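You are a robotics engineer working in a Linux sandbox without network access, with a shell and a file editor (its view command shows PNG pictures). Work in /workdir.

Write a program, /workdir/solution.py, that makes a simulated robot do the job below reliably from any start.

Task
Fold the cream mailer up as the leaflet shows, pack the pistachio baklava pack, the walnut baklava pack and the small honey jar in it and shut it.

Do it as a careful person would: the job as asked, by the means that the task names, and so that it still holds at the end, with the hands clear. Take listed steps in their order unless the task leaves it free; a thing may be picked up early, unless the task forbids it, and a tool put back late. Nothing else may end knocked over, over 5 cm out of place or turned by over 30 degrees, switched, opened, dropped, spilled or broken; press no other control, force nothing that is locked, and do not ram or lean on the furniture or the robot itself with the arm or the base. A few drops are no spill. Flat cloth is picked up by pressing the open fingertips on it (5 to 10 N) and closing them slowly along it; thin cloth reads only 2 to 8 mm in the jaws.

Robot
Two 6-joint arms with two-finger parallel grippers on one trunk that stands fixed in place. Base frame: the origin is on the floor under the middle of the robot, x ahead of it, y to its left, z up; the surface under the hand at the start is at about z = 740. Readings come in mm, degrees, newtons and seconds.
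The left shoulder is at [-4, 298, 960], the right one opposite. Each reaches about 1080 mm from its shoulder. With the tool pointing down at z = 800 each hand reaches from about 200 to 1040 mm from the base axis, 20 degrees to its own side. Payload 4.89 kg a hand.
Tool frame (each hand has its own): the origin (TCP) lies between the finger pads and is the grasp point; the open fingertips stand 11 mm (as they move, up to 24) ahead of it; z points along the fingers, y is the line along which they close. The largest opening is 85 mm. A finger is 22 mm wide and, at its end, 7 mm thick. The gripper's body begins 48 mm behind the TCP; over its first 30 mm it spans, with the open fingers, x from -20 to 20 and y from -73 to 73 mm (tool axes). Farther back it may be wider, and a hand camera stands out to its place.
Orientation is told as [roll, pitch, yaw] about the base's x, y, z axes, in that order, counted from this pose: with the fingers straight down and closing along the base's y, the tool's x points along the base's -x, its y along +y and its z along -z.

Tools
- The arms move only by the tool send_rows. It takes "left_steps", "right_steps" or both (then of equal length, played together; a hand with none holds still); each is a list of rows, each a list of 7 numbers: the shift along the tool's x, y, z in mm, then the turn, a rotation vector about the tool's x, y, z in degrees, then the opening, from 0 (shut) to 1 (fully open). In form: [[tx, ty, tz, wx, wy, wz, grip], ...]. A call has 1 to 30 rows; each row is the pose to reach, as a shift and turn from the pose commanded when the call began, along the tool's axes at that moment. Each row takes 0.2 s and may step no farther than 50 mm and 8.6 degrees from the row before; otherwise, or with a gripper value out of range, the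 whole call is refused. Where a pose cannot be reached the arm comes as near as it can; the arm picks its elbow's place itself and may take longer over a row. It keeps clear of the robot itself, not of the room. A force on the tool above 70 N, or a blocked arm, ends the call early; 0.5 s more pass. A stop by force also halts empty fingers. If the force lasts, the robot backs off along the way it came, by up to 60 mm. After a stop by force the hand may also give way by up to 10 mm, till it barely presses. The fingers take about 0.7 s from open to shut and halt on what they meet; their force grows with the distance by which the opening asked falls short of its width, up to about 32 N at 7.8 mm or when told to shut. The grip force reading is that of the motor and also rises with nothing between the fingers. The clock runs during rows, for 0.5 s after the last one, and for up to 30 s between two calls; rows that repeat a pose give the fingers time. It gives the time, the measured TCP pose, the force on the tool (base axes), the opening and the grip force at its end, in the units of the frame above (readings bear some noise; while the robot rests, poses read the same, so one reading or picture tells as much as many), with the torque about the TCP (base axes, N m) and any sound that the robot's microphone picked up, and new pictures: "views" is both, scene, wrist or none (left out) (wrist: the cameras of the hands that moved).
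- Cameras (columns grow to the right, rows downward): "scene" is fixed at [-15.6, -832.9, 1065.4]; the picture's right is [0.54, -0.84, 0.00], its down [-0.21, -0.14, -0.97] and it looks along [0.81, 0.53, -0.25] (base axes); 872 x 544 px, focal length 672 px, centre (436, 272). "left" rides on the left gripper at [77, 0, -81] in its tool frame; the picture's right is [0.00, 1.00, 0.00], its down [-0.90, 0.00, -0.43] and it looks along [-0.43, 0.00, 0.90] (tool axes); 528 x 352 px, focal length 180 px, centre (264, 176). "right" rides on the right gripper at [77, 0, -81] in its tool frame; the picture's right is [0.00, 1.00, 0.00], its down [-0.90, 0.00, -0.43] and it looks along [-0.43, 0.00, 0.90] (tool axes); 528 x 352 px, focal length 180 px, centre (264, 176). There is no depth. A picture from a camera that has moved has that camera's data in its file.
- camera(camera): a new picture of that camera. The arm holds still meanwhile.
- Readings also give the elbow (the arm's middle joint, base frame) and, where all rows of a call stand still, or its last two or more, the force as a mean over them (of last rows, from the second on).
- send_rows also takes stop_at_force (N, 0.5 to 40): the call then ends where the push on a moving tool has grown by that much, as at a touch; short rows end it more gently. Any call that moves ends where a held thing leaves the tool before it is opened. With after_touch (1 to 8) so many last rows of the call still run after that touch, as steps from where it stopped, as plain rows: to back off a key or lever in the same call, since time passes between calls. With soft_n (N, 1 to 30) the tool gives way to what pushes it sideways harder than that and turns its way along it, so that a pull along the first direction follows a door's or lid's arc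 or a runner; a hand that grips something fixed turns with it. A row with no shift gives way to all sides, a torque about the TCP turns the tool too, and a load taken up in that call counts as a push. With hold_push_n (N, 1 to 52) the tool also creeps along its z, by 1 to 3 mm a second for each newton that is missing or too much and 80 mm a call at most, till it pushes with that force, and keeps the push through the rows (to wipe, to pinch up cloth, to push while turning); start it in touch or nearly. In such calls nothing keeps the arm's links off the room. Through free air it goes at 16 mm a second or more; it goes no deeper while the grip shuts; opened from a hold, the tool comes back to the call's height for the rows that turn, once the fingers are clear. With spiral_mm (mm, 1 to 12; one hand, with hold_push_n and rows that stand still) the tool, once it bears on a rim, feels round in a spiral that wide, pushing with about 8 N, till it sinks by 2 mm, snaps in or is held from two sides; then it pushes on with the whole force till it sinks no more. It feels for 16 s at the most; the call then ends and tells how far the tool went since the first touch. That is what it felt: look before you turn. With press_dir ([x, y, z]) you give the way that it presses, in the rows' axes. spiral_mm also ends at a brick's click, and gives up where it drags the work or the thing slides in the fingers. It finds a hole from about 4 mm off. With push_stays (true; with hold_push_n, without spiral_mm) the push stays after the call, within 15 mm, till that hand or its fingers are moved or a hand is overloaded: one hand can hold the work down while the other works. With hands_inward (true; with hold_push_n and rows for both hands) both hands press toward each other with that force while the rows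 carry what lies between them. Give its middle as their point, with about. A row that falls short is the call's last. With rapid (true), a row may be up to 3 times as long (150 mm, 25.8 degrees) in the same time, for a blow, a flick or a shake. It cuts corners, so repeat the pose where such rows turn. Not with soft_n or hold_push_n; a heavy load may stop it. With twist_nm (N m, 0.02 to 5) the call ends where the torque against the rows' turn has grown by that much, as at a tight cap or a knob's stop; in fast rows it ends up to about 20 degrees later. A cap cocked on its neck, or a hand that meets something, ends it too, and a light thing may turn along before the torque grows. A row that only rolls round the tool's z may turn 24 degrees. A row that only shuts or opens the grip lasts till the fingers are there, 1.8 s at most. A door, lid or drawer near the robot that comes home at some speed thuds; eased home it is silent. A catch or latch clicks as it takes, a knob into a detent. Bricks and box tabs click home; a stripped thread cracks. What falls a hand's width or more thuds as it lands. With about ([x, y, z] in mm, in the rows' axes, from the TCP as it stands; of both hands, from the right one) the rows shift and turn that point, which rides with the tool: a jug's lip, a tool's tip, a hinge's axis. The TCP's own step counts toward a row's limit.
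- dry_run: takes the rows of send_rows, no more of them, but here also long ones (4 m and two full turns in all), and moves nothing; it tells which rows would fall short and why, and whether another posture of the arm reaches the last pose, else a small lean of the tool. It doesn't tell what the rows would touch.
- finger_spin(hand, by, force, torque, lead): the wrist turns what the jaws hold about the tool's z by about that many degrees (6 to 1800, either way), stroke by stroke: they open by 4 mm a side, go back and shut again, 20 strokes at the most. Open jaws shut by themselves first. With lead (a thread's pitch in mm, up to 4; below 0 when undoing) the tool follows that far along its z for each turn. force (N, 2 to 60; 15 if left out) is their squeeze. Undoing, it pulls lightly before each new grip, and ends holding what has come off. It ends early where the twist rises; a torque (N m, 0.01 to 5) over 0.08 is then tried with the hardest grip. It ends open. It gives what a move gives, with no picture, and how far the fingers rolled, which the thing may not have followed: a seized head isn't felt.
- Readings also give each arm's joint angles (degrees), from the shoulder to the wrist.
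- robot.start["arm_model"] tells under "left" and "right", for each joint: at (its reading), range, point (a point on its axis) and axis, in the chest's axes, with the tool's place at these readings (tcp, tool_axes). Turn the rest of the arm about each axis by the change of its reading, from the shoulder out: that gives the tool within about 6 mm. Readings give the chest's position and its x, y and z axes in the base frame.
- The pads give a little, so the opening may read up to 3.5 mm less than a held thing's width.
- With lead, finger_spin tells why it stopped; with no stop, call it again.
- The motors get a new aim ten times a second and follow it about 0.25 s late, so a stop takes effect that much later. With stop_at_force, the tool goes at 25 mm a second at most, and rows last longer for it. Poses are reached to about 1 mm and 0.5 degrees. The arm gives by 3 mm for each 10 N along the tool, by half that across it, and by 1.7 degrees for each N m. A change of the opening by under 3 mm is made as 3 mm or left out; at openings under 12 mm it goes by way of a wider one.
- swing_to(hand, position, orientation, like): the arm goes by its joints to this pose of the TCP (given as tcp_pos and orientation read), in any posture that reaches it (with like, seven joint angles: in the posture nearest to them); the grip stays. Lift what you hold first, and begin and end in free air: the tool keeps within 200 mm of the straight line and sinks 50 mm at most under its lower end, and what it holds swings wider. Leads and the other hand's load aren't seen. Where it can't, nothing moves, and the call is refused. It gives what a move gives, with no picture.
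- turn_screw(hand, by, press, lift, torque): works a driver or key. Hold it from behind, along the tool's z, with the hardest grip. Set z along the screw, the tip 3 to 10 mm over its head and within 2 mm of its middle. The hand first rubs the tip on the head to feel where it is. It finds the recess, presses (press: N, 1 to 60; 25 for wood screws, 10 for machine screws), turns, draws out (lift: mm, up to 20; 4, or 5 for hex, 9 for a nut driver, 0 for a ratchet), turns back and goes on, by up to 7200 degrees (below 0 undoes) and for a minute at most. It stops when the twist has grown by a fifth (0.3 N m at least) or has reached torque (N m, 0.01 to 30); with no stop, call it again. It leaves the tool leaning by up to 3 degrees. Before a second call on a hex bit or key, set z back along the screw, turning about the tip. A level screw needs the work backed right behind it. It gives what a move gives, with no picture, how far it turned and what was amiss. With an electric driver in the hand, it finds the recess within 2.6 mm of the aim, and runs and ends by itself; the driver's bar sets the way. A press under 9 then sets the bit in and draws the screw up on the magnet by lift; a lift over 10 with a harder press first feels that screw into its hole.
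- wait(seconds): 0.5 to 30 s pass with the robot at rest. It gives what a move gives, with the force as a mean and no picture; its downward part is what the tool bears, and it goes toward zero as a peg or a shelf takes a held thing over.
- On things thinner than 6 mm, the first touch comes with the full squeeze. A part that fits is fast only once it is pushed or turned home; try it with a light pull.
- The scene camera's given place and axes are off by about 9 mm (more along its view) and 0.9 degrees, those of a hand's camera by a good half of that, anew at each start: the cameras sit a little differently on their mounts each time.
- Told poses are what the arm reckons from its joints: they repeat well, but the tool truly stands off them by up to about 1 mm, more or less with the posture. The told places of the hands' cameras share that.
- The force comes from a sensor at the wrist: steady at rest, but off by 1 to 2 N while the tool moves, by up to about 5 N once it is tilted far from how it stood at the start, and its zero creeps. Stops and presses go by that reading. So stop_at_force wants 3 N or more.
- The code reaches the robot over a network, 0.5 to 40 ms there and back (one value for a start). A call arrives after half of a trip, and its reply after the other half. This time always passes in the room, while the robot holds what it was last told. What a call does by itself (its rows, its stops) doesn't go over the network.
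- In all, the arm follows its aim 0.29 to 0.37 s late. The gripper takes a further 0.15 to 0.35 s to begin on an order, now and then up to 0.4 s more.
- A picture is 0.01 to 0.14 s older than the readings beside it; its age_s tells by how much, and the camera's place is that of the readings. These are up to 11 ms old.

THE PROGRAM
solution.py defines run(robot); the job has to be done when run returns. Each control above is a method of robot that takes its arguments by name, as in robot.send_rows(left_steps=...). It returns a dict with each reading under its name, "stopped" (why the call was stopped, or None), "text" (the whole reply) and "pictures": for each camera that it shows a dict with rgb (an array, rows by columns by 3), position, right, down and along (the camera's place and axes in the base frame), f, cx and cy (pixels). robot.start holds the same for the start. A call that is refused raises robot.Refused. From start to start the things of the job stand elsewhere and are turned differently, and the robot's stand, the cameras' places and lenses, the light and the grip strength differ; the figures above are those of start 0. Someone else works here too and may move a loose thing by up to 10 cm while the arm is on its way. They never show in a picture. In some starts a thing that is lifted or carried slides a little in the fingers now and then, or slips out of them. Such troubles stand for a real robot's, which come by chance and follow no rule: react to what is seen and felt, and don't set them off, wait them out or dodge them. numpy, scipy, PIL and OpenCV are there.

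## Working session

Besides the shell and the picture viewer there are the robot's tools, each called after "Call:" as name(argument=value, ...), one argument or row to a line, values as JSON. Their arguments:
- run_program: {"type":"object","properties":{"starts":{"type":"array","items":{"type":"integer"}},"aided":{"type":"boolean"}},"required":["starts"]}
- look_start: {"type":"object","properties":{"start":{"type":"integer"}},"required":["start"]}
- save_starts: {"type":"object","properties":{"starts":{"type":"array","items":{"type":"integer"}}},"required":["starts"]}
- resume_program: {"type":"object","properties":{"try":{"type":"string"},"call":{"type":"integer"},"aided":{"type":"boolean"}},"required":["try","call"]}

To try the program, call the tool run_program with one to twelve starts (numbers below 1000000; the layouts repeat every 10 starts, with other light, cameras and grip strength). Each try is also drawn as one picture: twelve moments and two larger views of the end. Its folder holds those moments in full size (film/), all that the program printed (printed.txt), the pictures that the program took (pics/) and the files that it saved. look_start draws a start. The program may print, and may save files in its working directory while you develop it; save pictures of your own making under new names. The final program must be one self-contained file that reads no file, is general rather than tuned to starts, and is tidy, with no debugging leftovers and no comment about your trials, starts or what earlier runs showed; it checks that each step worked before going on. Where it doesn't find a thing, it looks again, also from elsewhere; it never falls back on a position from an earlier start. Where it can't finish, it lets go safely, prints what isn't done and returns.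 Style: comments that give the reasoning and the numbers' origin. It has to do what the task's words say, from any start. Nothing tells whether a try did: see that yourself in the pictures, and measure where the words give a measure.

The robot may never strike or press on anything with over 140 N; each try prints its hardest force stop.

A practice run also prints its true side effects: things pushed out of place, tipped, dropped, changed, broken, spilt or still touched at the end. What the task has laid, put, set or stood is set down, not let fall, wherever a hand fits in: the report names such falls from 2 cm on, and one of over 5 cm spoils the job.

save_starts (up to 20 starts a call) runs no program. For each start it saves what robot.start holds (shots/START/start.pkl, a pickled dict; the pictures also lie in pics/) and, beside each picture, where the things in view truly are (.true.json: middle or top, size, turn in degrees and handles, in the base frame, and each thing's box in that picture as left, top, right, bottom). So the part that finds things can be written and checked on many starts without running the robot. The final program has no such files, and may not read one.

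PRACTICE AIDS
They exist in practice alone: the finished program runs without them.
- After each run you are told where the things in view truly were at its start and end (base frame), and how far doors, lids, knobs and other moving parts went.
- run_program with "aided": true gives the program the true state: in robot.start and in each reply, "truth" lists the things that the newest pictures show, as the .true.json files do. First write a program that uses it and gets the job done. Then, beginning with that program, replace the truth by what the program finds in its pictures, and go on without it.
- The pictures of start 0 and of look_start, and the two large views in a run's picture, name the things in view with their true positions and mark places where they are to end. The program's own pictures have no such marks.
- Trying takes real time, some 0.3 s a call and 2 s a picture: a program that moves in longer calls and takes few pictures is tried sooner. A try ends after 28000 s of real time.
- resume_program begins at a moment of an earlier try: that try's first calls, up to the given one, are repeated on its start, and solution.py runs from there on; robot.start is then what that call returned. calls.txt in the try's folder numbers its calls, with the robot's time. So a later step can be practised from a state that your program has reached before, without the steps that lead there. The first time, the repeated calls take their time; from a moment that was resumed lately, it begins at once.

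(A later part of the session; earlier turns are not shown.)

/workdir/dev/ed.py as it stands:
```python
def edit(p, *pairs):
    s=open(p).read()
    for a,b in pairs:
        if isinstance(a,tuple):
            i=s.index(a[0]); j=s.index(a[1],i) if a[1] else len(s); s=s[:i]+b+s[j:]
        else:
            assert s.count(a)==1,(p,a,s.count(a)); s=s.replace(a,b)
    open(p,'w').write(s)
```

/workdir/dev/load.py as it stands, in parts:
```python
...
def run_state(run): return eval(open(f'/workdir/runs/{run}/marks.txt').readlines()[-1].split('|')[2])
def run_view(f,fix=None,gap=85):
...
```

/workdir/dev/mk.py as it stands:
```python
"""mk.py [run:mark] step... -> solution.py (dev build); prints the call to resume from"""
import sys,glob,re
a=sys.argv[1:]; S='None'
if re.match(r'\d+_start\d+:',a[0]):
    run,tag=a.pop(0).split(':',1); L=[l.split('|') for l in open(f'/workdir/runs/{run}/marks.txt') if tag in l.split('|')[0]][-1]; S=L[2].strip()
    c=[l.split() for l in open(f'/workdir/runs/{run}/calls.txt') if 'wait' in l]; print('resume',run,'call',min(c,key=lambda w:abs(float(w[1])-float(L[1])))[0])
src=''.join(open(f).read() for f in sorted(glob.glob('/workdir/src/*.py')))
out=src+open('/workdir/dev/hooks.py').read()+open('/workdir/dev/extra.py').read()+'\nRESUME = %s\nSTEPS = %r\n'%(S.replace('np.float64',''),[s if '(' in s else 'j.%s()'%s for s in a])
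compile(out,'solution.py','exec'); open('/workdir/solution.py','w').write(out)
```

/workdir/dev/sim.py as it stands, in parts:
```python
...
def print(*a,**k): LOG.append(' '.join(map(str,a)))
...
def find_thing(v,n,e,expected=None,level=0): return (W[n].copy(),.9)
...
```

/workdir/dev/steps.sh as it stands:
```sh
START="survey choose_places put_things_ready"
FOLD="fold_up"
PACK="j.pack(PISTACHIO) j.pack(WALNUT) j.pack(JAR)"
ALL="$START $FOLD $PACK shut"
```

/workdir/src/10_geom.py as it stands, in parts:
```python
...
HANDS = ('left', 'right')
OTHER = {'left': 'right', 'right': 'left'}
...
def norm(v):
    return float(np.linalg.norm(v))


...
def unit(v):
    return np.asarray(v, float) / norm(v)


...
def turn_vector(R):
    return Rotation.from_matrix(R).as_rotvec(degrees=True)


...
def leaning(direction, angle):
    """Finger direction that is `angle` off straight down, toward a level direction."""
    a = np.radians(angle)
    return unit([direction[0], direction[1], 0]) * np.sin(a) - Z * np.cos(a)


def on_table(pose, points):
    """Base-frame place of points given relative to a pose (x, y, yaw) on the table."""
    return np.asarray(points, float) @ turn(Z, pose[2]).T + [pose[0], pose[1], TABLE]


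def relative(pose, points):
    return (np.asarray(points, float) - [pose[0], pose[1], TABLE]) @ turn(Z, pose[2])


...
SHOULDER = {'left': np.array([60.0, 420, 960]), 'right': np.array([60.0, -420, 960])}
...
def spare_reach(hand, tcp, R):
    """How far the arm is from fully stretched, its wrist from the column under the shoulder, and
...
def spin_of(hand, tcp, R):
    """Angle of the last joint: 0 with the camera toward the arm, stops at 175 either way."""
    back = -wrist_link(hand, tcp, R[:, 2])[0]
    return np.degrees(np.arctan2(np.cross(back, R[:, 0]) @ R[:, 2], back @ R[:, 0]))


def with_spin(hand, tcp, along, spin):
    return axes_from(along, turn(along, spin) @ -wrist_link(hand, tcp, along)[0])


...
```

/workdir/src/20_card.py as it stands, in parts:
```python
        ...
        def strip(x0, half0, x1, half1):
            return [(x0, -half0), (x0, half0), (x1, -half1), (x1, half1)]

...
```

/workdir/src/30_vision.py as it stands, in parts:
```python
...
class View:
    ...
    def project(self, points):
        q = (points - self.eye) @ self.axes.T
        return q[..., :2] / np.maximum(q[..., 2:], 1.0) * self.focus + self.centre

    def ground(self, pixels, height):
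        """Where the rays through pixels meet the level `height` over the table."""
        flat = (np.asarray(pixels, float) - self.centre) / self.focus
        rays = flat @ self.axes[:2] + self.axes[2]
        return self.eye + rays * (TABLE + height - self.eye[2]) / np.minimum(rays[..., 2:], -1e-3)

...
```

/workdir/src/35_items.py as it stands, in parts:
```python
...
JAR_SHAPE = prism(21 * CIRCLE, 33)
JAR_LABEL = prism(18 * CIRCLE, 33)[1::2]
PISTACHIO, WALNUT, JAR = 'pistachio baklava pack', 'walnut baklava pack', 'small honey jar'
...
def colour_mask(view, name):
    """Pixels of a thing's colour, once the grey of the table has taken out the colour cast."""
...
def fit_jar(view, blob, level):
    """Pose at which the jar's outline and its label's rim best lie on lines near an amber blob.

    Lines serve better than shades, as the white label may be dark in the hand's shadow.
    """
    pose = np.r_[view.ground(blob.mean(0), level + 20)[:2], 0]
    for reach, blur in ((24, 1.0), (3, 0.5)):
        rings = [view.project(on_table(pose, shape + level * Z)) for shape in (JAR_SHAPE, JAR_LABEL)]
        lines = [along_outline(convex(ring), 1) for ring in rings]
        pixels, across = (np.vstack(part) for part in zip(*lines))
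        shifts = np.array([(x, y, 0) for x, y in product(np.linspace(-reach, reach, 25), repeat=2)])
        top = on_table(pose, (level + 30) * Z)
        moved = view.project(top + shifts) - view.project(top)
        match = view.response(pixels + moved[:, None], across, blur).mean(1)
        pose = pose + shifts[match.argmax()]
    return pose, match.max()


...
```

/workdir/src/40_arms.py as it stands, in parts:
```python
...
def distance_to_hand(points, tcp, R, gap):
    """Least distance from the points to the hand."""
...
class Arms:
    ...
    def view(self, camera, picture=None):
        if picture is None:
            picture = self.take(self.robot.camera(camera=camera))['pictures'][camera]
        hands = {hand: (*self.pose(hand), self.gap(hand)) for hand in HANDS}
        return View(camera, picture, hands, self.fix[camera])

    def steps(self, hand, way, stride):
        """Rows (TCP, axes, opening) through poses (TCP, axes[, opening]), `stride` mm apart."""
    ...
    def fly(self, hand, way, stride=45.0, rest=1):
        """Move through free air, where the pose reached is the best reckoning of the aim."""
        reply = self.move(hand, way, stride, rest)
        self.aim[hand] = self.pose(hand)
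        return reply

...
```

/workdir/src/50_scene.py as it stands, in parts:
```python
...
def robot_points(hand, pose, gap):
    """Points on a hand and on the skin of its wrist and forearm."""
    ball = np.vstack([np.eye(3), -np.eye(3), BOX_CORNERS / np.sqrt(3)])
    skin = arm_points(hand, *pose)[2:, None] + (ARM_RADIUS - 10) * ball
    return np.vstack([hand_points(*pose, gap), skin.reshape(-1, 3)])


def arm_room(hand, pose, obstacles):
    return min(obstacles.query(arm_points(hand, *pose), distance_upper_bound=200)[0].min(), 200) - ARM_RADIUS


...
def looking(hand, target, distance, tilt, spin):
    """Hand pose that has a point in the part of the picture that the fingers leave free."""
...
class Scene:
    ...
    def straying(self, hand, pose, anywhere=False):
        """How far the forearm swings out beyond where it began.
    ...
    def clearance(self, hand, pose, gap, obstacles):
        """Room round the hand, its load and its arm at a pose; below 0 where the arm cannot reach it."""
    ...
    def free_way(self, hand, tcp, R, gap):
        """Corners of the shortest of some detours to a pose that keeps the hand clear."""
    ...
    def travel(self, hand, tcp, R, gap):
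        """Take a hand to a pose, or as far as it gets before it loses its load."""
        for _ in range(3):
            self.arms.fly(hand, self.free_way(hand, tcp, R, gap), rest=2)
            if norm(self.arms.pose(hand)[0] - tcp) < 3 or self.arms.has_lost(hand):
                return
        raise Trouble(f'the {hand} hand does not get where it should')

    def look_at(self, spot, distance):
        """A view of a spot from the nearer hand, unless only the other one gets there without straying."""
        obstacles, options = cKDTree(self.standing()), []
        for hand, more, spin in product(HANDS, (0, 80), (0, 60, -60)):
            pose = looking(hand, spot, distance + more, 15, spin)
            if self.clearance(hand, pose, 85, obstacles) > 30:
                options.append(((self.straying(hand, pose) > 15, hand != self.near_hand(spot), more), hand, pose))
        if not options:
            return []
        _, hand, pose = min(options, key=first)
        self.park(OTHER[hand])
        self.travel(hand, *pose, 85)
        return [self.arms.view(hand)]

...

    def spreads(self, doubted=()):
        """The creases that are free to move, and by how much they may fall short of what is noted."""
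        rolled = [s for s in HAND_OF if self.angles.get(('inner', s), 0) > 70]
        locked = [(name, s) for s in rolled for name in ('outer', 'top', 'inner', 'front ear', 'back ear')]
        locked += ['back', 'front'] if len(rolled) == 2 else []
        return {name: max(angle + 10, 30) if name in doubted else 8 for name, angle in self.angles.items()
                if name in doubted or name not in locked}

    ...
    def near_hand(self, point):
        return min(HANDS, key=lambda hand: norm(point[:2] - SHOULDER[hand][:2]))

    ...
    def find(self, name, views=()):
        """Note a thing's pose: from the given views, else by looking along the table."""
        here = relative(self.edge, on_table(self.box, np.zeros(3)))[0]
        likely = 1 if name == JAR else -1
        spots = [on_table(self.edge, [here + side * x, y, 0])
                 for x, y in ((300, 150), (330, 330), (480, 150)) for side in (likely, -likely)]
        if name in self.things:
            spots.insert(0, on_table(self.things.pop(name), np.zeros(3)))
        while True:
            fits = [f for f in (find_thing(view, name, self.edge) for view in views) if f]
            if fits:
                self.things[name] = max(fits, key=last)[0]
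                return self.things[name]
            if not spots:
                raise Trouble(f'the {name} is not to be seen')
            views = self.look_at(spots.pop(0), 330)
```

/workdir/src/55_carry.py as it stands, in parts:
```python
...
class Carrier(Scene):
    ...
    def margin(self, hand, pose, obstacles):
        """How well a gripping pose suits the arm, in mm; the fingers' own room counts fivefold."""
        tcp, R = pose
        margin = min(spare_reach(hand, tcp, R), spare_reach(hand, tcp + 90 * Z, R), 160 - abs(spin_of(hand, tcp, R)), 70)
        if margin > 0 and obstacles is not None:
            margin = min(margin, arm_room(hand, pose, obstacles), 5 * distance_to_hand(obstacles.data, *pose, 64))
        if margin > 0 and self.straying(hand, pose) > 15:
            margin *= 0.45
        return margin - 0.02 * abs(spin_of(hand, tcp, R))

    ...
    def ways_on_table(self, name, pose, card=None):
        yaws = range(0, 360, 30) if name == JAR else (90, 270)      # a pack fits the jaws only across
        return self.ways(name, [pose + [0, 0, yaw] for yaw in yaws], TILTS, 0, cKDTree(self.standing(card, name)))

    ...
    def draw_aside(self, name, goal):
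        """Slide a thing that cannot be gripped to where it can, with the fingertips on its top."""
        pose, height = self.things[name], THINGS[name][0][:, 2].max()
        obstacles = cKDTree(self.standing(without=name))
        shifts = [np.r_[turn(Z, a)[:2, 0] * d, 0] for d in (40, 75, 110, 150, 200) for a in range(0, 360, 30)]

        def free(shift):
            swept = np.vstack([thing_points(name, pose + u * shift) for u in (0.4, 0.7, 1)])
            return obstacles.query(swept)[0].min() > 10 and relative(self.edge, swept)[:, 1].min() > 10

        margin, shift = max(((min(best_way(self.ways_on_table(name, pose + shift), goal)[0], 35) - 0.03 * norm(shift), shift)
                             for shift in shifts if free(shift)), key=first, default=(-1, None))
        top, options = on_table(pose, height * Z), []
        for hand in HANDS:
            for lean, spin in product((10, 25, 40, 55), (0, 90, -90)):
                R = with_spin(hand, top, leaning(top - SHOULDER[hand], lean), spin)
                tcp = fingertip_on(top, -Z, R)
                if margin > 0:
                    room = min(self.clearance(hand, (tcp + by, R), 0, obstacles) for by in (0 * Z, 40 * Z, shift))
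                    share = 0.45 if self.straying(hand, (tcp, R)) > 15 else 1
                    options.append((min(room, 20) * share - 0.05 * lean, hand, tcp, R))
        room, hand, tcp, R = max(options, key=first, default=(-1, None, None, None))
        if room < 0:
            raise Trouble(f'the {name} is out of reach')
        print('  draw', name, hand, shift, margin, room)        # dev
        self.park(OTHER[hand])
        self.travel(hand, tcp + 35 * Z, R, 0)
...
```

View /workdir/runs/061_start32/film.png

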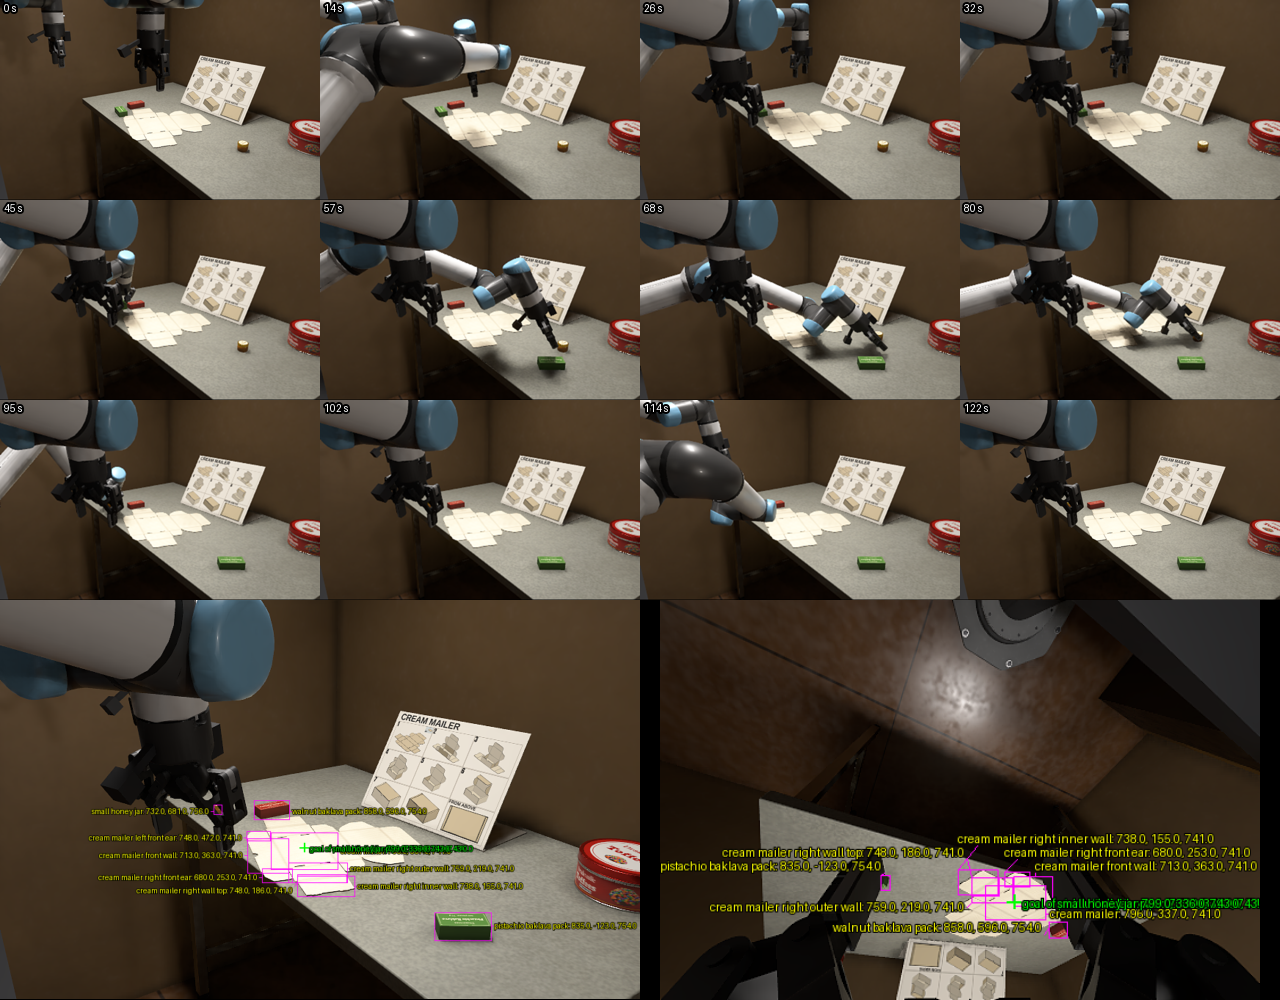

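```bash
cd /workdir; sed -n 44,66p runs/061_start32/calls.txt; ls runs/061_start32/pics | grep png | tail -12; python3 - <<'E'
import glob,cv2,numpy as np
f=sorted(glob.glob('/workdir/runs/061_start32/pics/*.png'))[-4:]
I=[cv2.resize(cv2.imread(x),(792,528)) for x in f]; print(f)
cv2.imwrite('/tmp/v.png',np.vstack([np.hstack(I[:2]),np.hstack(I[2:])]))
E
```

```text
44 76.2 s camera
45 77.5 s send_rows
46 80.2 s send_rows
47 82.2 s send_rows
48 84.0 s send_rows
49 89.3 s send_rows
50 90.6 s send_rows
51 90.6 s camera
52 92.6 s send_rows
53 94.5 s send_rows
54 96.1 s send_rows
55 98.0 s send_rows
56 98.0 s camera
57 101.6 s send_rows
58 105.5 s send_rows
59 107.1 s send_rows
60 108.0 s send_rows
61 109.2 s send_rows
62 110.4 s send_rows
63 114.3 s send_rows
64 120.5 s send_rows
65 121.8 s send_rows
009_right.png
013_left.png
015_left.png
018_left.png
024_left.png
032_left.png
039_left.png
042_left.png
052_left.png
056_left.png
065_left.png
071_left.png
['/workdir/runs/061_start32/pics/052_left.png', '/workdir/runs/061_start32/pics/056_left.png', '/workdir/runs/061_start32/pics/065_left.png', '/workdir/runs/061_start32/pics/071_left.png']
```

View /tmp/v.png

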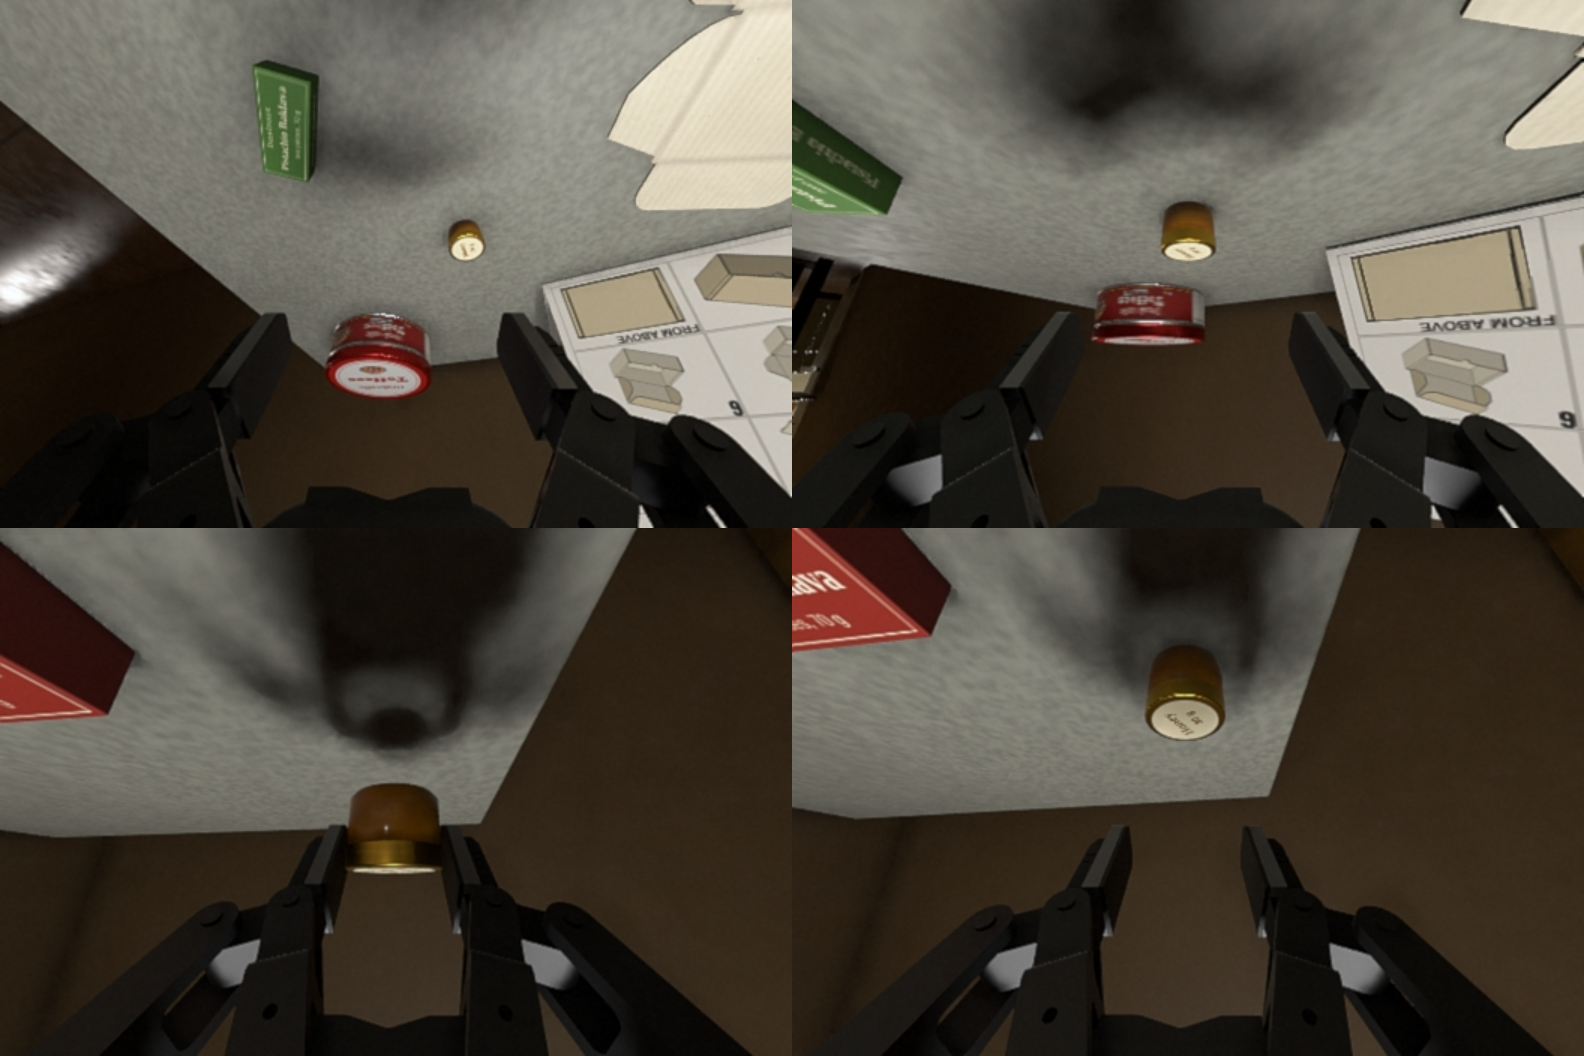

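```bash
cd /workdir; cat dev/load.py | head -40; cat runs/061_start32/marks.txt | tail -1 | cut -c1-1500; cat runs/061_start32/pics/071_left.json | head -c 900; ls runs/061_start32/pics | tail -3
```

```text
import glob,pickle,json,sys,time
exec(''.join(open(f).read() for f in sorted(glob.glob('/workdir/src/*.py'))))
np.set_printoptions(precision=1,suppress=True,linewidth=170)
def shot(s):
    th={}
    for f in glob.glob(f'/workdir/shots/{s}/pics/*.true.json'):
        for t in json.load(open(f))['things']: th[t['name']]=t
    return pickle.load(open(f'/workdir/shots/{s}/start.pkl','rb')),th
def tp(t): return np.array([*t['centre'][:2],t['yaw']])
def dp(a,b): d=np.array(a,float)-b; d[2]=wrap(d[2]); return d
def hands_of(st): return {h:(np.array(st[h+'_tcp_pos']),Rotation.from_euler('xyz',st[h+'_orientation'],degrees=True).as_matrix()@TOOL_DOWN,st[h+'_finger_gap']) for h in HANDS}
from PIL import Image
def run_state(run): return eval(open(f'/workdir/runs/{run}/marks.txt').readlines()[-1].split('|')[2])
def run_view(f,fix=None,gap=85):
    d=json.load(open(f.replace('.png','.json'))); cam=f.split('_')[-1][:-4]
    d=d.get('camera',d) if not 'position' in d else d
    pic={k:np.array(d[k],float) for k in ('position','right','down','along')}; pic.update({k:d[k] for k in ('f','cx','cy')}); pic['rgb']=np.array(Image.open(f).convert('RGB'))
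    hands={}
    if cam!='scene':
        a=np.radians(25.6); x=-np.cos(a)*pic['down']-np.sin(a)*pic['along']; R=axes_from(-np.sin(a)*pic['down']+np.cos(a)*pic['along'],x); hands[cam]=(pic['position']-R@CAMERA_MOUNT,R,gap)
    return View(cam,pic,hands,np.zeros(6) if fix is None else np.array(fix[cam]))
j.choose_places()|30.8|{'box': [794.33, 337.2, -107.14], 'angles': {}, 'edge': [660.07, 337.2, -89.69], 'side': -1, 'home': {'left': [[423.7, 424.3, 1063.9], [[-1.0, -0.002, -0.002], [-0.002, 1.0, -0.002], [0.002, -0.002, -1.0]]], 'right': [[558.7, -39.0, 1065.8], [[-1.0, 0.0, 0.0], [0.0, 1.0, 0.002], [0.0, 0.002, -1.0]]]}, 'things': {'pistachio baklava pack': [740.2, 549.0, 81.7], 'walnut baklava pack': [856.5, 595.6, -3.0], 'small honey jar': [964.2, -65.7, 0.0]}, 'fix': {'left': [2.06, 3.44, 5.63, 0.23, -0.56, -0.06], 'right': [-1.5, -2.25, 8.2, 0.19, 0.14, -0.07], 'scene': [0.0, 0.0, 0.0, 0.0, 0.0, 0.0]}, 'places': [[693.14, 136.66, -89.69], [737.64, 136.89, -89.69]], 'holder': None, 'contents': {}, 'opening': {'left': 85.0, 'right': 85.0}}
{"position": [709.7, 556.9, 854.2], "right": [-0.9875, 0.1575, 0.0051], "down": [0.057, 0.3264, 0.9435], "along": [0.147, 0.932, -0.3313], "f": 180.0, "cx": 264.0, "cy": 176.0, "age_s": 0.096}065_left.png
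071_left.json
071_left.png
```

```bash
cd /workdir; cat > /tmp/j2.py <<'E'
exec(open('/workdir/dev/load.py').read())
S=run_state('061_start32'); edge=np.array(S['edge'])
v=run_view('/workdir/runs/061_start32/pics/071_left.png',S['fix'],49)
print(find_thing(v,JAR,edge), find_thing(v,JAR,edge,np.array([730.3,676.9,0])))
m=colour_mask(v,JAR); rows, columns = np.indices(v.light.shape); pixels = np.dstack([columns, rows])
m2=m&(relative(edge, v.ground(pixels, 0))[..., 1] > 3)
im=v.rgb.astype(np.uint8).copy(); im2=im.copy(); im2[m]=(0,0,255); im2[m2]=(0,255,0)
p,s=fit_jar(v,v.project(on_table([732,681,0],[20*Z])),0); print(p,s)
im=cv2.resize(im,None,fx=2,fy=2)
for q in v.project(on_table(p,np.vstack([JAR_SHAPE,JAR_LABEL]))): cv2.circle(im,tuple((q*2+.5).round().astype(int)),1,(0,255,0),-1)
Image.fromarray(np.vstack([im,cv2.resize(im2,None,fx=2,fy=2)])).save('/tmp/v.png')
E
python3 /tmp/j2.py
```

```text
None (array([730.3, 683.4,   0. ]), np.float64(0.62045477444997))
[730.3 683.3   0. ] 0.6213569137285337
```

View /tmp/v.png

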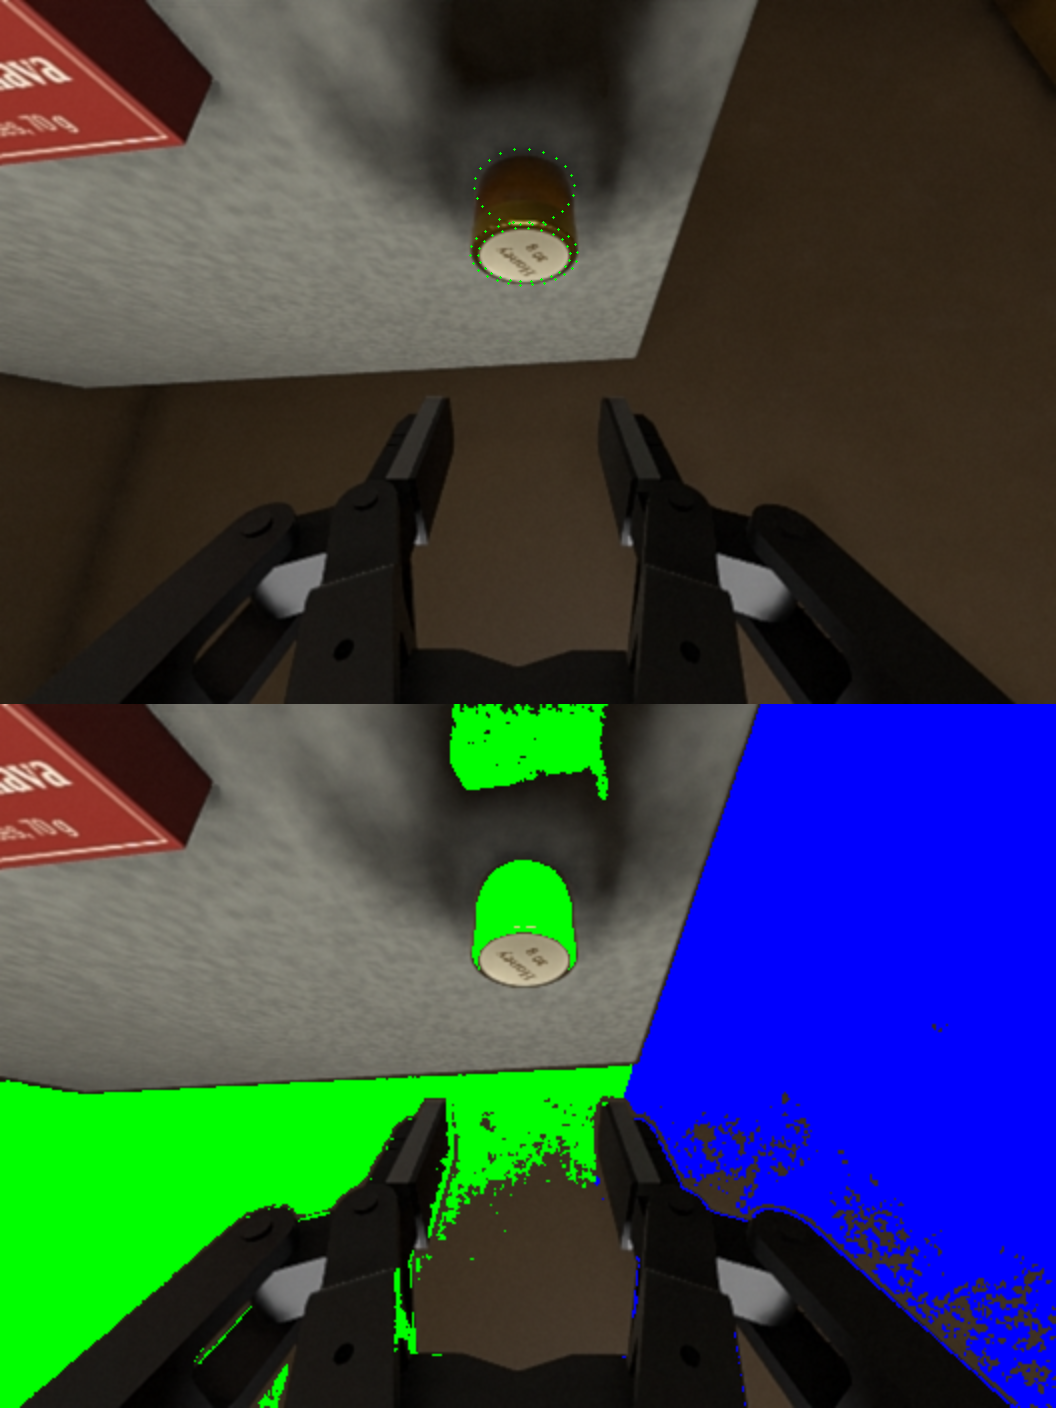

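```bash
cd /workdir; cat > /tmp/e4.py <<'E'
exec(open('dev/ed.py').read())
edit('src/35_items.py',
 ('''    pose = np.r_[view.ground(blob.mean(0), level + 20)[:2], 0]
''','''    near_side = view.ground(blob.mean(0), level + 20)        # a slanting view shows no other
    pose = np.r_[(near_side + 15 * unit(near_side - view.eye))[:2], 0]
'''))
edit('src/50_scene.py',
 ('''        if name in self.things:
            spots.insert(0, on_table(self.things.pop(name), np.zeros(3)))
        while True:
            fits = [f for f in (find_thing(view, name, self.edge) for view in views) if f]
''','''        expected = self.things.pop(name, None)
        if expected is not None:
            spots.insert(0, on_table(expected, np.zeros(3)))
        while True:
            fits = [f for f in (find_thing(view, name, self.edge, expected) for view in views) if f]
'''))
E
python3 /tmp/e4.py; python3 /tmp/j2.py
cat > solution.py <<'E'
E
python3 - <<'E'
import glob
S=open('/workdir/runs/061_start32/marks.txt').readlines()[-1].split('|')[2].strip()
src=''.join(open(f).read() for f in sorted(glob.glob('/workdir/src/*.py')))
out=src+open('/workdir/dev/hooks.py').read()+open('/workdir/dev/extra.py').read()+'\nRESUME = %s\n'%S+'''
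def probe(j):
    a=j.arms
    for spot in ([730,677,740],[730,560,740]):
        pose=looking('right',np.array(spot,float),330,15,0)
        print(pose[0],pose[1][:,2],spare_reach('right',*pose),spin_of('right',*pose))
        p0,R0=a.aim['right']; st=a.steps('right',[(*pose,85)],45)
        r=a.robot.dry_run(right_steps=[np.r_[R0.T@(p-p0),turn_vector(R0.T@R),1].tolist() for p,R,g in st][:30]); print(r['text'])
    for h in HANDS: print(h,a.readings[h+'_joint angles'],a.pose(h)[0])
STEPS=['probe(j)']
'''
open('/workdir/solution.py','w').write(out)
E
```

```text
(array([730.3, 683.1,   0. ]), np.float64(0.6067413254353199)) (array([730.5, 683.7,   0. ]), np.float64(0.648349873401481))
[730.3 683.2   0. ] 0.6121412784847687
```

Call:
resume_program(
  try="061_start32",
  call=57,
)

```text
start 32: the program ran to its end; ended at 103 s after 3 calls; force stops 0; side effects: none; picture: runs/062_start32/film.png
truly, at the start (base frame, mm): cream mailer middle [796.0, 337.0, 741.0], turned -107.0 degrees; pistachio baklava pack middle [742.0, 548.0, 754.0], turned -100.0 degrees; cream mailer inside top [799.0, 336.0, 743.0], turned -107.0 degrees; walnut baklava pack middle [858.0, 596.0, 754.0], turned 177.0 degrees; small honey jar middle [963.0, -67.0, 756.0], turned 180.0 degrees; cream mailer right inner wall middle [738.0, 155.0, 741.0], turned to 0.0 degrees (shut 90.0, open 0.0); cream mailer front wall middle [713.0, 363.0, 741.0], turned to 0.0 degrees (shut 90.0, open 0.0); cream mailer right wall top middle [748.0, 186.0, 741.0], turned to 0.0 degrees (shut 90.0, open 0.0); cream mailer right front ear middle [680.0, 253.0, 741.0], turned to -0.0 degrees (shut 90.0, open 0.0)
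truly, at the end (base frame, mm): cream mailer middle [796.0, 337.0, 741.0], turned -107.0 degrees; pistachio baklava pack middle [835.0, -123.0, 754.0], turned 145.0 degrees; cream mailer inside top [799.0, 336.0, 743.0], turned -107.0 degrees; walnut baklava pack middle [858.0, 596.0, 754.0], turned 177.0 degrees; small honey jar middle [732.0, 681.0, 756.0], turned -64.0 degrees; cream mailer front wall middle [713.0, 363.0, 741.0], turned to 0.0 degrees (shut 90.0, open 0.0); cream mailer right front ear middle [680.0, 253.0, 741.0], turned to -0.0 degrees (shut 90.0, open 0.0); cream mailer left front ear middle [748.0, 472.0, 741.0], turned to -0.0 degrees (shut 90.0, open 0.0); cream mailer right outer wall middle [759.0, 219.0, 741.0], turned to -0.0 degrees (shut 90.0, open 0.0); cream mailer right wall top middle [748.0, 186.0, 741.0], turned to 0.0 degrees (shut 90.0, open 0.0); cream mailer right inner wall middle [738.0, 155.0, 741.0], turned to 0.0 degrees (shut 90.0, open 0.0)
truly, parts that move: cream mailer right inner wall turns from 90 (shut) to 0 (open) degrees: 0 at the start, 0 to 0 on the way, 0 at the end; cream mailer front wall turns from 90 (shut) to 0 (open) degrees: 0 at the start, 0 to 0 on the way, 0 at the end; cream mailer right wall top turns from 90 (shut) to 0 (open) degrees: 0 at the start, 0 to 0 on the way, 0 at the end; cream mailer right front ear turns from 90 (shut) to 0 (open) degrees: -0 at the start, -0 to -0 on the way, -0 at the end; cream mailer left front ear turns from 90 (shut) to 0 (open) degrees: -0 at the start, -0 to -0 on the way, -0 at the end; cream mailer right outer wall turns from 90 (shut) to 0 (open) degrees: -0 at the start, -0 to -0 on the way, -0 at the end; cream mailer left outer wall turns from 90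 (shut) to 0 (open) degrees: -0 at the start, -0 to -0 on the way, -0 at the end; cream mailer right back ear turns from 90 (shut) to 0 (open) degrees: 0 at the start, 0 to 0 on the way, 0 at the end
```

```bash
cd /workdir; cut -c1-600 runs/062_start32/log.txt | head -30
```

```text
[620.8 499.6 854.7] [ 0.4  0.7 -0.5] 3.933244721500728 -2.6169691023132246e-05
right hand would fall short: row 15, 16 (row 15: the arm would meet the other arm; short by 28.0 mm and 2.0 degrees; no clear posture reaches the last pose from here)
[634.  421.4 907.7] [ 0.4  0.6 -0.7] 42.52973144020791 -6.592503084286662e-05
right hand would fall short: row 13, 14 (row 13: the arm would meet the other arm; short by 12.0 mm and 1.0 degrees; no clear posture reaches the last pose from here; it does with the tool turned by [14.0, -1.0, 6.0] degrees about the base axes)
left [-13.5, -13.3, 0.0, 121.4, 117.6, 86.6, -0.2] [ 496.6  371.9 1030. ]
right [26.0, -13.2, 0.0, 121.4, 117.6, 86.3, -0.4] [ 366.4 -104.4 1029.6]
== probe(j) 101.6
```

```bash
cd /workdir; cat > /tmp/e5.py <<'E'
exec(open('dev/ed.py').read())
edit('src/50_scene.py',
 (("    def look_at(self, spot, distance):","    def spreads("),
'''    def parking(self, hand):
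        """A pose out of the other hand's way: high up and drawn back from the box toward the shoulder."""
        work = self.home[hand][0] if self.box is None else self.box
        toward = np.r_[work[:2] - SHOULDER[hand][:2], 0]
        tcp = SHOULDER[hand] + np.clip(norm(toward) - 250, 350, 440) * unit(toward) + 70 * Z
        return tcp, with_spin(hand, tcp, leaning(toward, 10), 0)

    def park(self, hand):
        self.travel(hand, *self.parking(hand), 85)

    def surroundings(self, card=None, without=None):
        """For each hand, what it has to keep clear of once the other one is parked."""
        standing = self.standing(card, without)
        return {OTHER[hand]: cKDTree(np.vstack([standing, robot_points(hand, self.parking(hand), 85)]))
                for hand in HANDS}

    def look_at(self, spot, distance):
        """A view of a spot from the nearer hand, unless only the other one gets there without straying."""
        obstacles, options = self.surroundings(), []
        for hand, more, spin in product(HANDS, (0, 80), (0, 60, -60)):
            pose = looking(hand, spot, distance + more, 15, spin)
            if self.clearance(hand, pose, 85, obstacles[hand]) > 30:
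                options.append(((self.straying(hand, pose) > 15, hand != self.near_hand(spot), more), hand, pose))
        if not options:
            return []
        _, hand, pose = min(options, key=first)
        self.park(OTHER[hand])
        self.arms.fly(hand, self.free_way(hand, *pose, 85), rest=2)
        return [self.arms.view(hand)]

'''))
edit('src/55_carry.py',
 ('''        if margin > 0 and obstacles is not None:
            margin = min(margin, arm_room(hand, pose, obstacles), 5 * distance_to_hand(obstacles.data, *pose, 64))
''','''        if margin > 0 and obstacles is not None:
            near = obstacles[hand]
            margin = min(margin, arm_room(hand, pose, near), 5 * distance_to_hand(near.data, *pose, 64))
'''),
 ("TILTS, 0, cKDTree(self.standing(card, name)))","TILTS, 0, self.surroundings(card, name))"),
 ("        obstacles = cKDTree(self.standing(without=name))\n","        standing, obstacles = cKDTree(self.standing(without=name)), self.surroundings(without=name)\n"),
 ("return obstacles.query(swept)","return standing.query(swept)"),
 ("(tcp + by, R), 0, obstacles) for","(tcp + by, R), 0, obstacles[hand]) for"))
E
python3 /tmp/e5.py; (python3 dev/sim.py 0 1 2 3 4 r123 r101 r102 r103 r104 > /tmp/o1 2>&1 & python3 dev/sim.py 5 6 7 8 9 r135 r105 r106 r107 r108 > /tmp/o2 2>&1; wait); cat /tmp/o1 /tmp/o2 | cut -c1-260; for i in 0 1 2 3 4 5 6 7 8 9; do echo "-- $i"; grep "  to\|pick\|draw" /tmp/sim$i.log | cut -c1-90; done
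```

```text
0 ok cpu 12 draws 0 {'reach': 6, 'spin': 37, 'stray': -81, 'arm-arm': 42, 'arm-hand': 52}
1 ok cpu 11 draws 0 {'reach': 9, 'spin': 38, 'stray': -131, 'arm-arm': 42, 'arm-hand': 52}
2 ok cpu 14 draws 0 {'reach': 30, 'spin': 70, 'stray': -287, 'arm-arm': 42, 'arm-hand': 52}
3 ok cpu 14 draws 1 {'reach': 16, 'spin': 37, 'stray': -103, 'arm-arm': 42, 'arm-hand': 52}
4 ok cpu 14 draws 0 {'reach': 11, 'spin': 37, 'stray': -181, 'arm-arm': 42, 'arm-hand': 52}
r123 ok cpu 15 draws 1 {'reach': 22, 'spin': 37, 'stray': -178, 'arm-arm': 42, 'arm-hand': 52}
r101 ok cpu 12 draws 0 {'reach': 7, 'spin': 37, 'stray': -128, 'arm-arm': 42, 'arm-hand': 52}
r102 ok cpu 13 draws 0 {'reach': 29, 'spin': 35, 'stray': -101, 'arm-arm': 42, 'arm-hand': 52}
r103 ok cpu 15 draws 1 {'reach': (-6, 'pack/put_in/pick_up/lift/travel'), 'spin': 37, 'stray': -107, 'arm-arm': 42, 'arm-hand': 52}
r104 ok cpu 14 draws 1 {'reach': (-7, 'pack/put_in/pick_up/lift/travel'), 'spin': 37, 'stray': -155, 'arm-arm': 42, 'arm-hand': 52}
5 ok cpu 14 draws 0 {'reach': 16, 'spin': 37, 'stray': -143, 'arm-arm': 42, 'arm-hand': 52}
6 ok cpu 13 draws 0 {'reach': 33, 'spin': 38, 'stray': -167, 'arm-arm': 42, 'arm-hand': 52}
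7 ok cpu 12 draws 0 {'reach': 27, 'spin': 35, 'stray': -66, 'arm-arm': 42, 'arm-hand': 52}
8 ok cpu 14 draws 0 {'reach': 9, 'spin': 38, 'stray': -170, 'arm-arm': 42, 'arm-hand': 52}
9 ok cpu 12 draws 0 {'reach': 33, 'spin': 67, 'stray': -267, 'arm-arm': 42, 'arm-hand': 52}
r135 ok cpu 17 draws 2 {'reach': 9, 'spin': 38, 'stray': -133, 'arm-arm': 42, 'arm-hand': 52}
r105 ok cpu 14 draws 1 {'reach': 11, 'spin': 38, 'stray': -154, 'arm-arm': 42, 'arm-hand': 52}
r106 ok cpu 13 draws 0 {'reach': 28, 'spin': 70, 'stray': -305, 'arm-arm': 42, 'arm-hand': 52}
r107 ok cpu 13 draws 0 {'reach': 28, 'spin': 36, 'stray': -83, 'arm-arm': 42, 'arm-hand': 52}
r108 ok cpu 17 draws 1 {'reach': 16, 'spin': 38, 'stray': -185, 'arm-arm': 42, 'arm-hand': 52}
-- 0
  to [ 527.3 -664.9  -27.7] [340. 200.   0.]
  pick walnut baklava pack right 6.445059778638193 [ 0.5 -0.2 -0.8]
  pick pistachio baklava pack right 51.814133797130836 [ 0.2 -0.4 -0.9]
  pick walnut baklava pack right 31.208005025574774 [ 0.  0. -1.]
  pick small honey jar right 68.34693924822929 [ 0.  0. -1.]
-- 1
  to [ 528.5 -663.7  -27.5] [340. 200.   0.]
  pick pistachio baklava pack right 28.182811632960085 [ 0.2 -0.  -1. ]
  to [ 401.2 -706.2  -40. ] [460. 140.   0.]
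  pick walnut baklava pack right 55.34703610076201 [ 0.3  0.  -0.9]
  pick pistachio baklava pack right 31.20669956093808 [ 0.  0. -1.]
  pick walnut baklava pack right 57.93852610230087 [ 0.3 -0.2 -0.9]
  pick small honey jar right 68.34936793891401 [ 0.  0. -1.]
-- 2
  to [ 754. -183.  -41.] [320.  60.   0.]
  pick pistachio baklava pack left 62.73051100174007 [ 0.1  0.3 -0.9]
  to [ 754.  -303.   -46.2] [440.  60.   0.]
  pick small honey jar left 33.66593632488204 [ 0.6 -0.4 -0.7]
  pick pistachio baklava pack left 63.82603187474422 [ 0.3 -0.2 -0.9]
  pick walnut baklava pack left 69.50249054311426 [ 0.  0. -1.]
  pick small honey jar right 30.490106523120133 [ 0.  0. -1.]
-- 3
  to [ 526.5 -665.7  -27.8] [340. 200.   0.]
  pick pistachio baklava pack right 20.896378317774648 [ 0.5  0.1 -0.9]
  to [ 399.2 -708.2  -40.3] [460. 140.   0.]
  pick walnut baklava pack right -16.24546044146377 [ 0.6 -0.1 -0.8]
  draw walnut baklava pack right [-110.    0.    0.] 31.7 18.0
  pick walnut baklava pack right 47.47801062206559 [ 0.3 -0.1 -0.9]
  pick pistachio baklava pack right 31.20739219048356 [ 0.  0. -1.]
  pick walnut baklava pack right 57.68044239047546 [ 0.3 -0.2 -0.9]
  pick small honey jar right 65.26076856964261 [ 0.  -0.2 -1. ]
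-- 4
  to [ 454.9 -652.4  -30.5] [380. 140.   0.]
  pick pistachio baklava pack right 34.38915963331175 [ 0.2  0.4 -0.9]
  to [ 412.5 -779.7  -45.6] [500. 200.   0.]
  pick walnut baklava pack right 10.710699204955205 [ 0.6  0.  -0.8]
  to [ 469.  -525.2  -14.4] [280.  60.   0.]
  pick small honey jar right 62.37592530182771 [-0.1 -0.3 -0.9]
  pick pistachio baklava pack right 37.99540316511236 [ 0.4 -0.2 -0.9]
  pick walnut baklava pack right 31.19388936346431 [ 0.  0. -1.]
  pick small honey jar right 31.274298668155566 [ 0.  0. -1.]
-- 5
  to [ 495.8 -724.7  -35. ] [420. 220.   0.]
  pick pistachio baklava pack right 28.185271224678246 [ 0.1  0.1 -1. ]
  to [ 368.5 -767.1  -48.4] [540. 160.   0.]
  pick walnut baklava pack right 41.15023061903091 [ 0.3 -0.3 -0.9]
  pick pistachio baklava pack right 31.208765757865596 [ 0.  0. -1.]
  pick walnut baklava pack right 44.74333301412619 [ 0.3 -0.4 -0.9]
  pick small honey jar right 65.25524992739238 [ 0.  -0.2 -1. ]
-- 6
  to [ 734.  -162.   -40.8] [320.  40.   0.]
  pick small honey jar left 63.81915581567968 [ 0.3 -0.1 -0.9]
  pick pistachio baklava pack left 28.857606979340304 [ 0.  0. -1.]
  pick walnut baklava pack left 68.40299911944076 [ 0.  0. -1.]
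  pick small honey jar left 60.1503211422348 [ 0.1 -0.1 -1. ]
-- 7
  pick pistachio baklava pack left 68.39251600034814 [ 0.  0. -1.]
  pick walnut baklava pack left 66.32995505600401 [ 0.2 -0.  -1. ]
  pick small honey jar left 68.2562450848041 [ 0.  0. -1.]
-- 8
  to [ 473.5 -605.6  -24.2] [340. 120.   0.]
  pick pistachio baklava pack right 17.149845715945318 [ 0.   0.5 -0.9]
  to [ 473.5 -747.   -38.3] [440. 220.   0.]
  pick walnut baklava pack right 25.164957592034852 [ 0.3 -0.1 -0.9]
  pick pistachio baklava pack right 63.597243893865965 [ 0.3 -0.1 -0.9]
  pick walnut baklava pack right 31.206845127034423 [ 0.  0. -1.]
  pick small honey jar right 31.30691777965106 [ 0.  0. -1.]
-- 9
  to [ 754.  -179.   -40.8] [280.  60.   0.]
  pick small honey jar left 63.824947136256924 [ 0.3 -0.2 -0.9]
  pick pistachio baklava pack left 66.80576018592471 [ 0.2  0.  -1. ]
  pick walnut baklava pack left 68.95680328797295 [ 0.  0. -1.]
  pick small honey jar left 33.98463445001835 [ 0.1 -0.1 -1. ]
```

```bash
cd /workdir; . dev/steps.sh; python3 dev/mk.py $ALL
```

```text
(no output)
```

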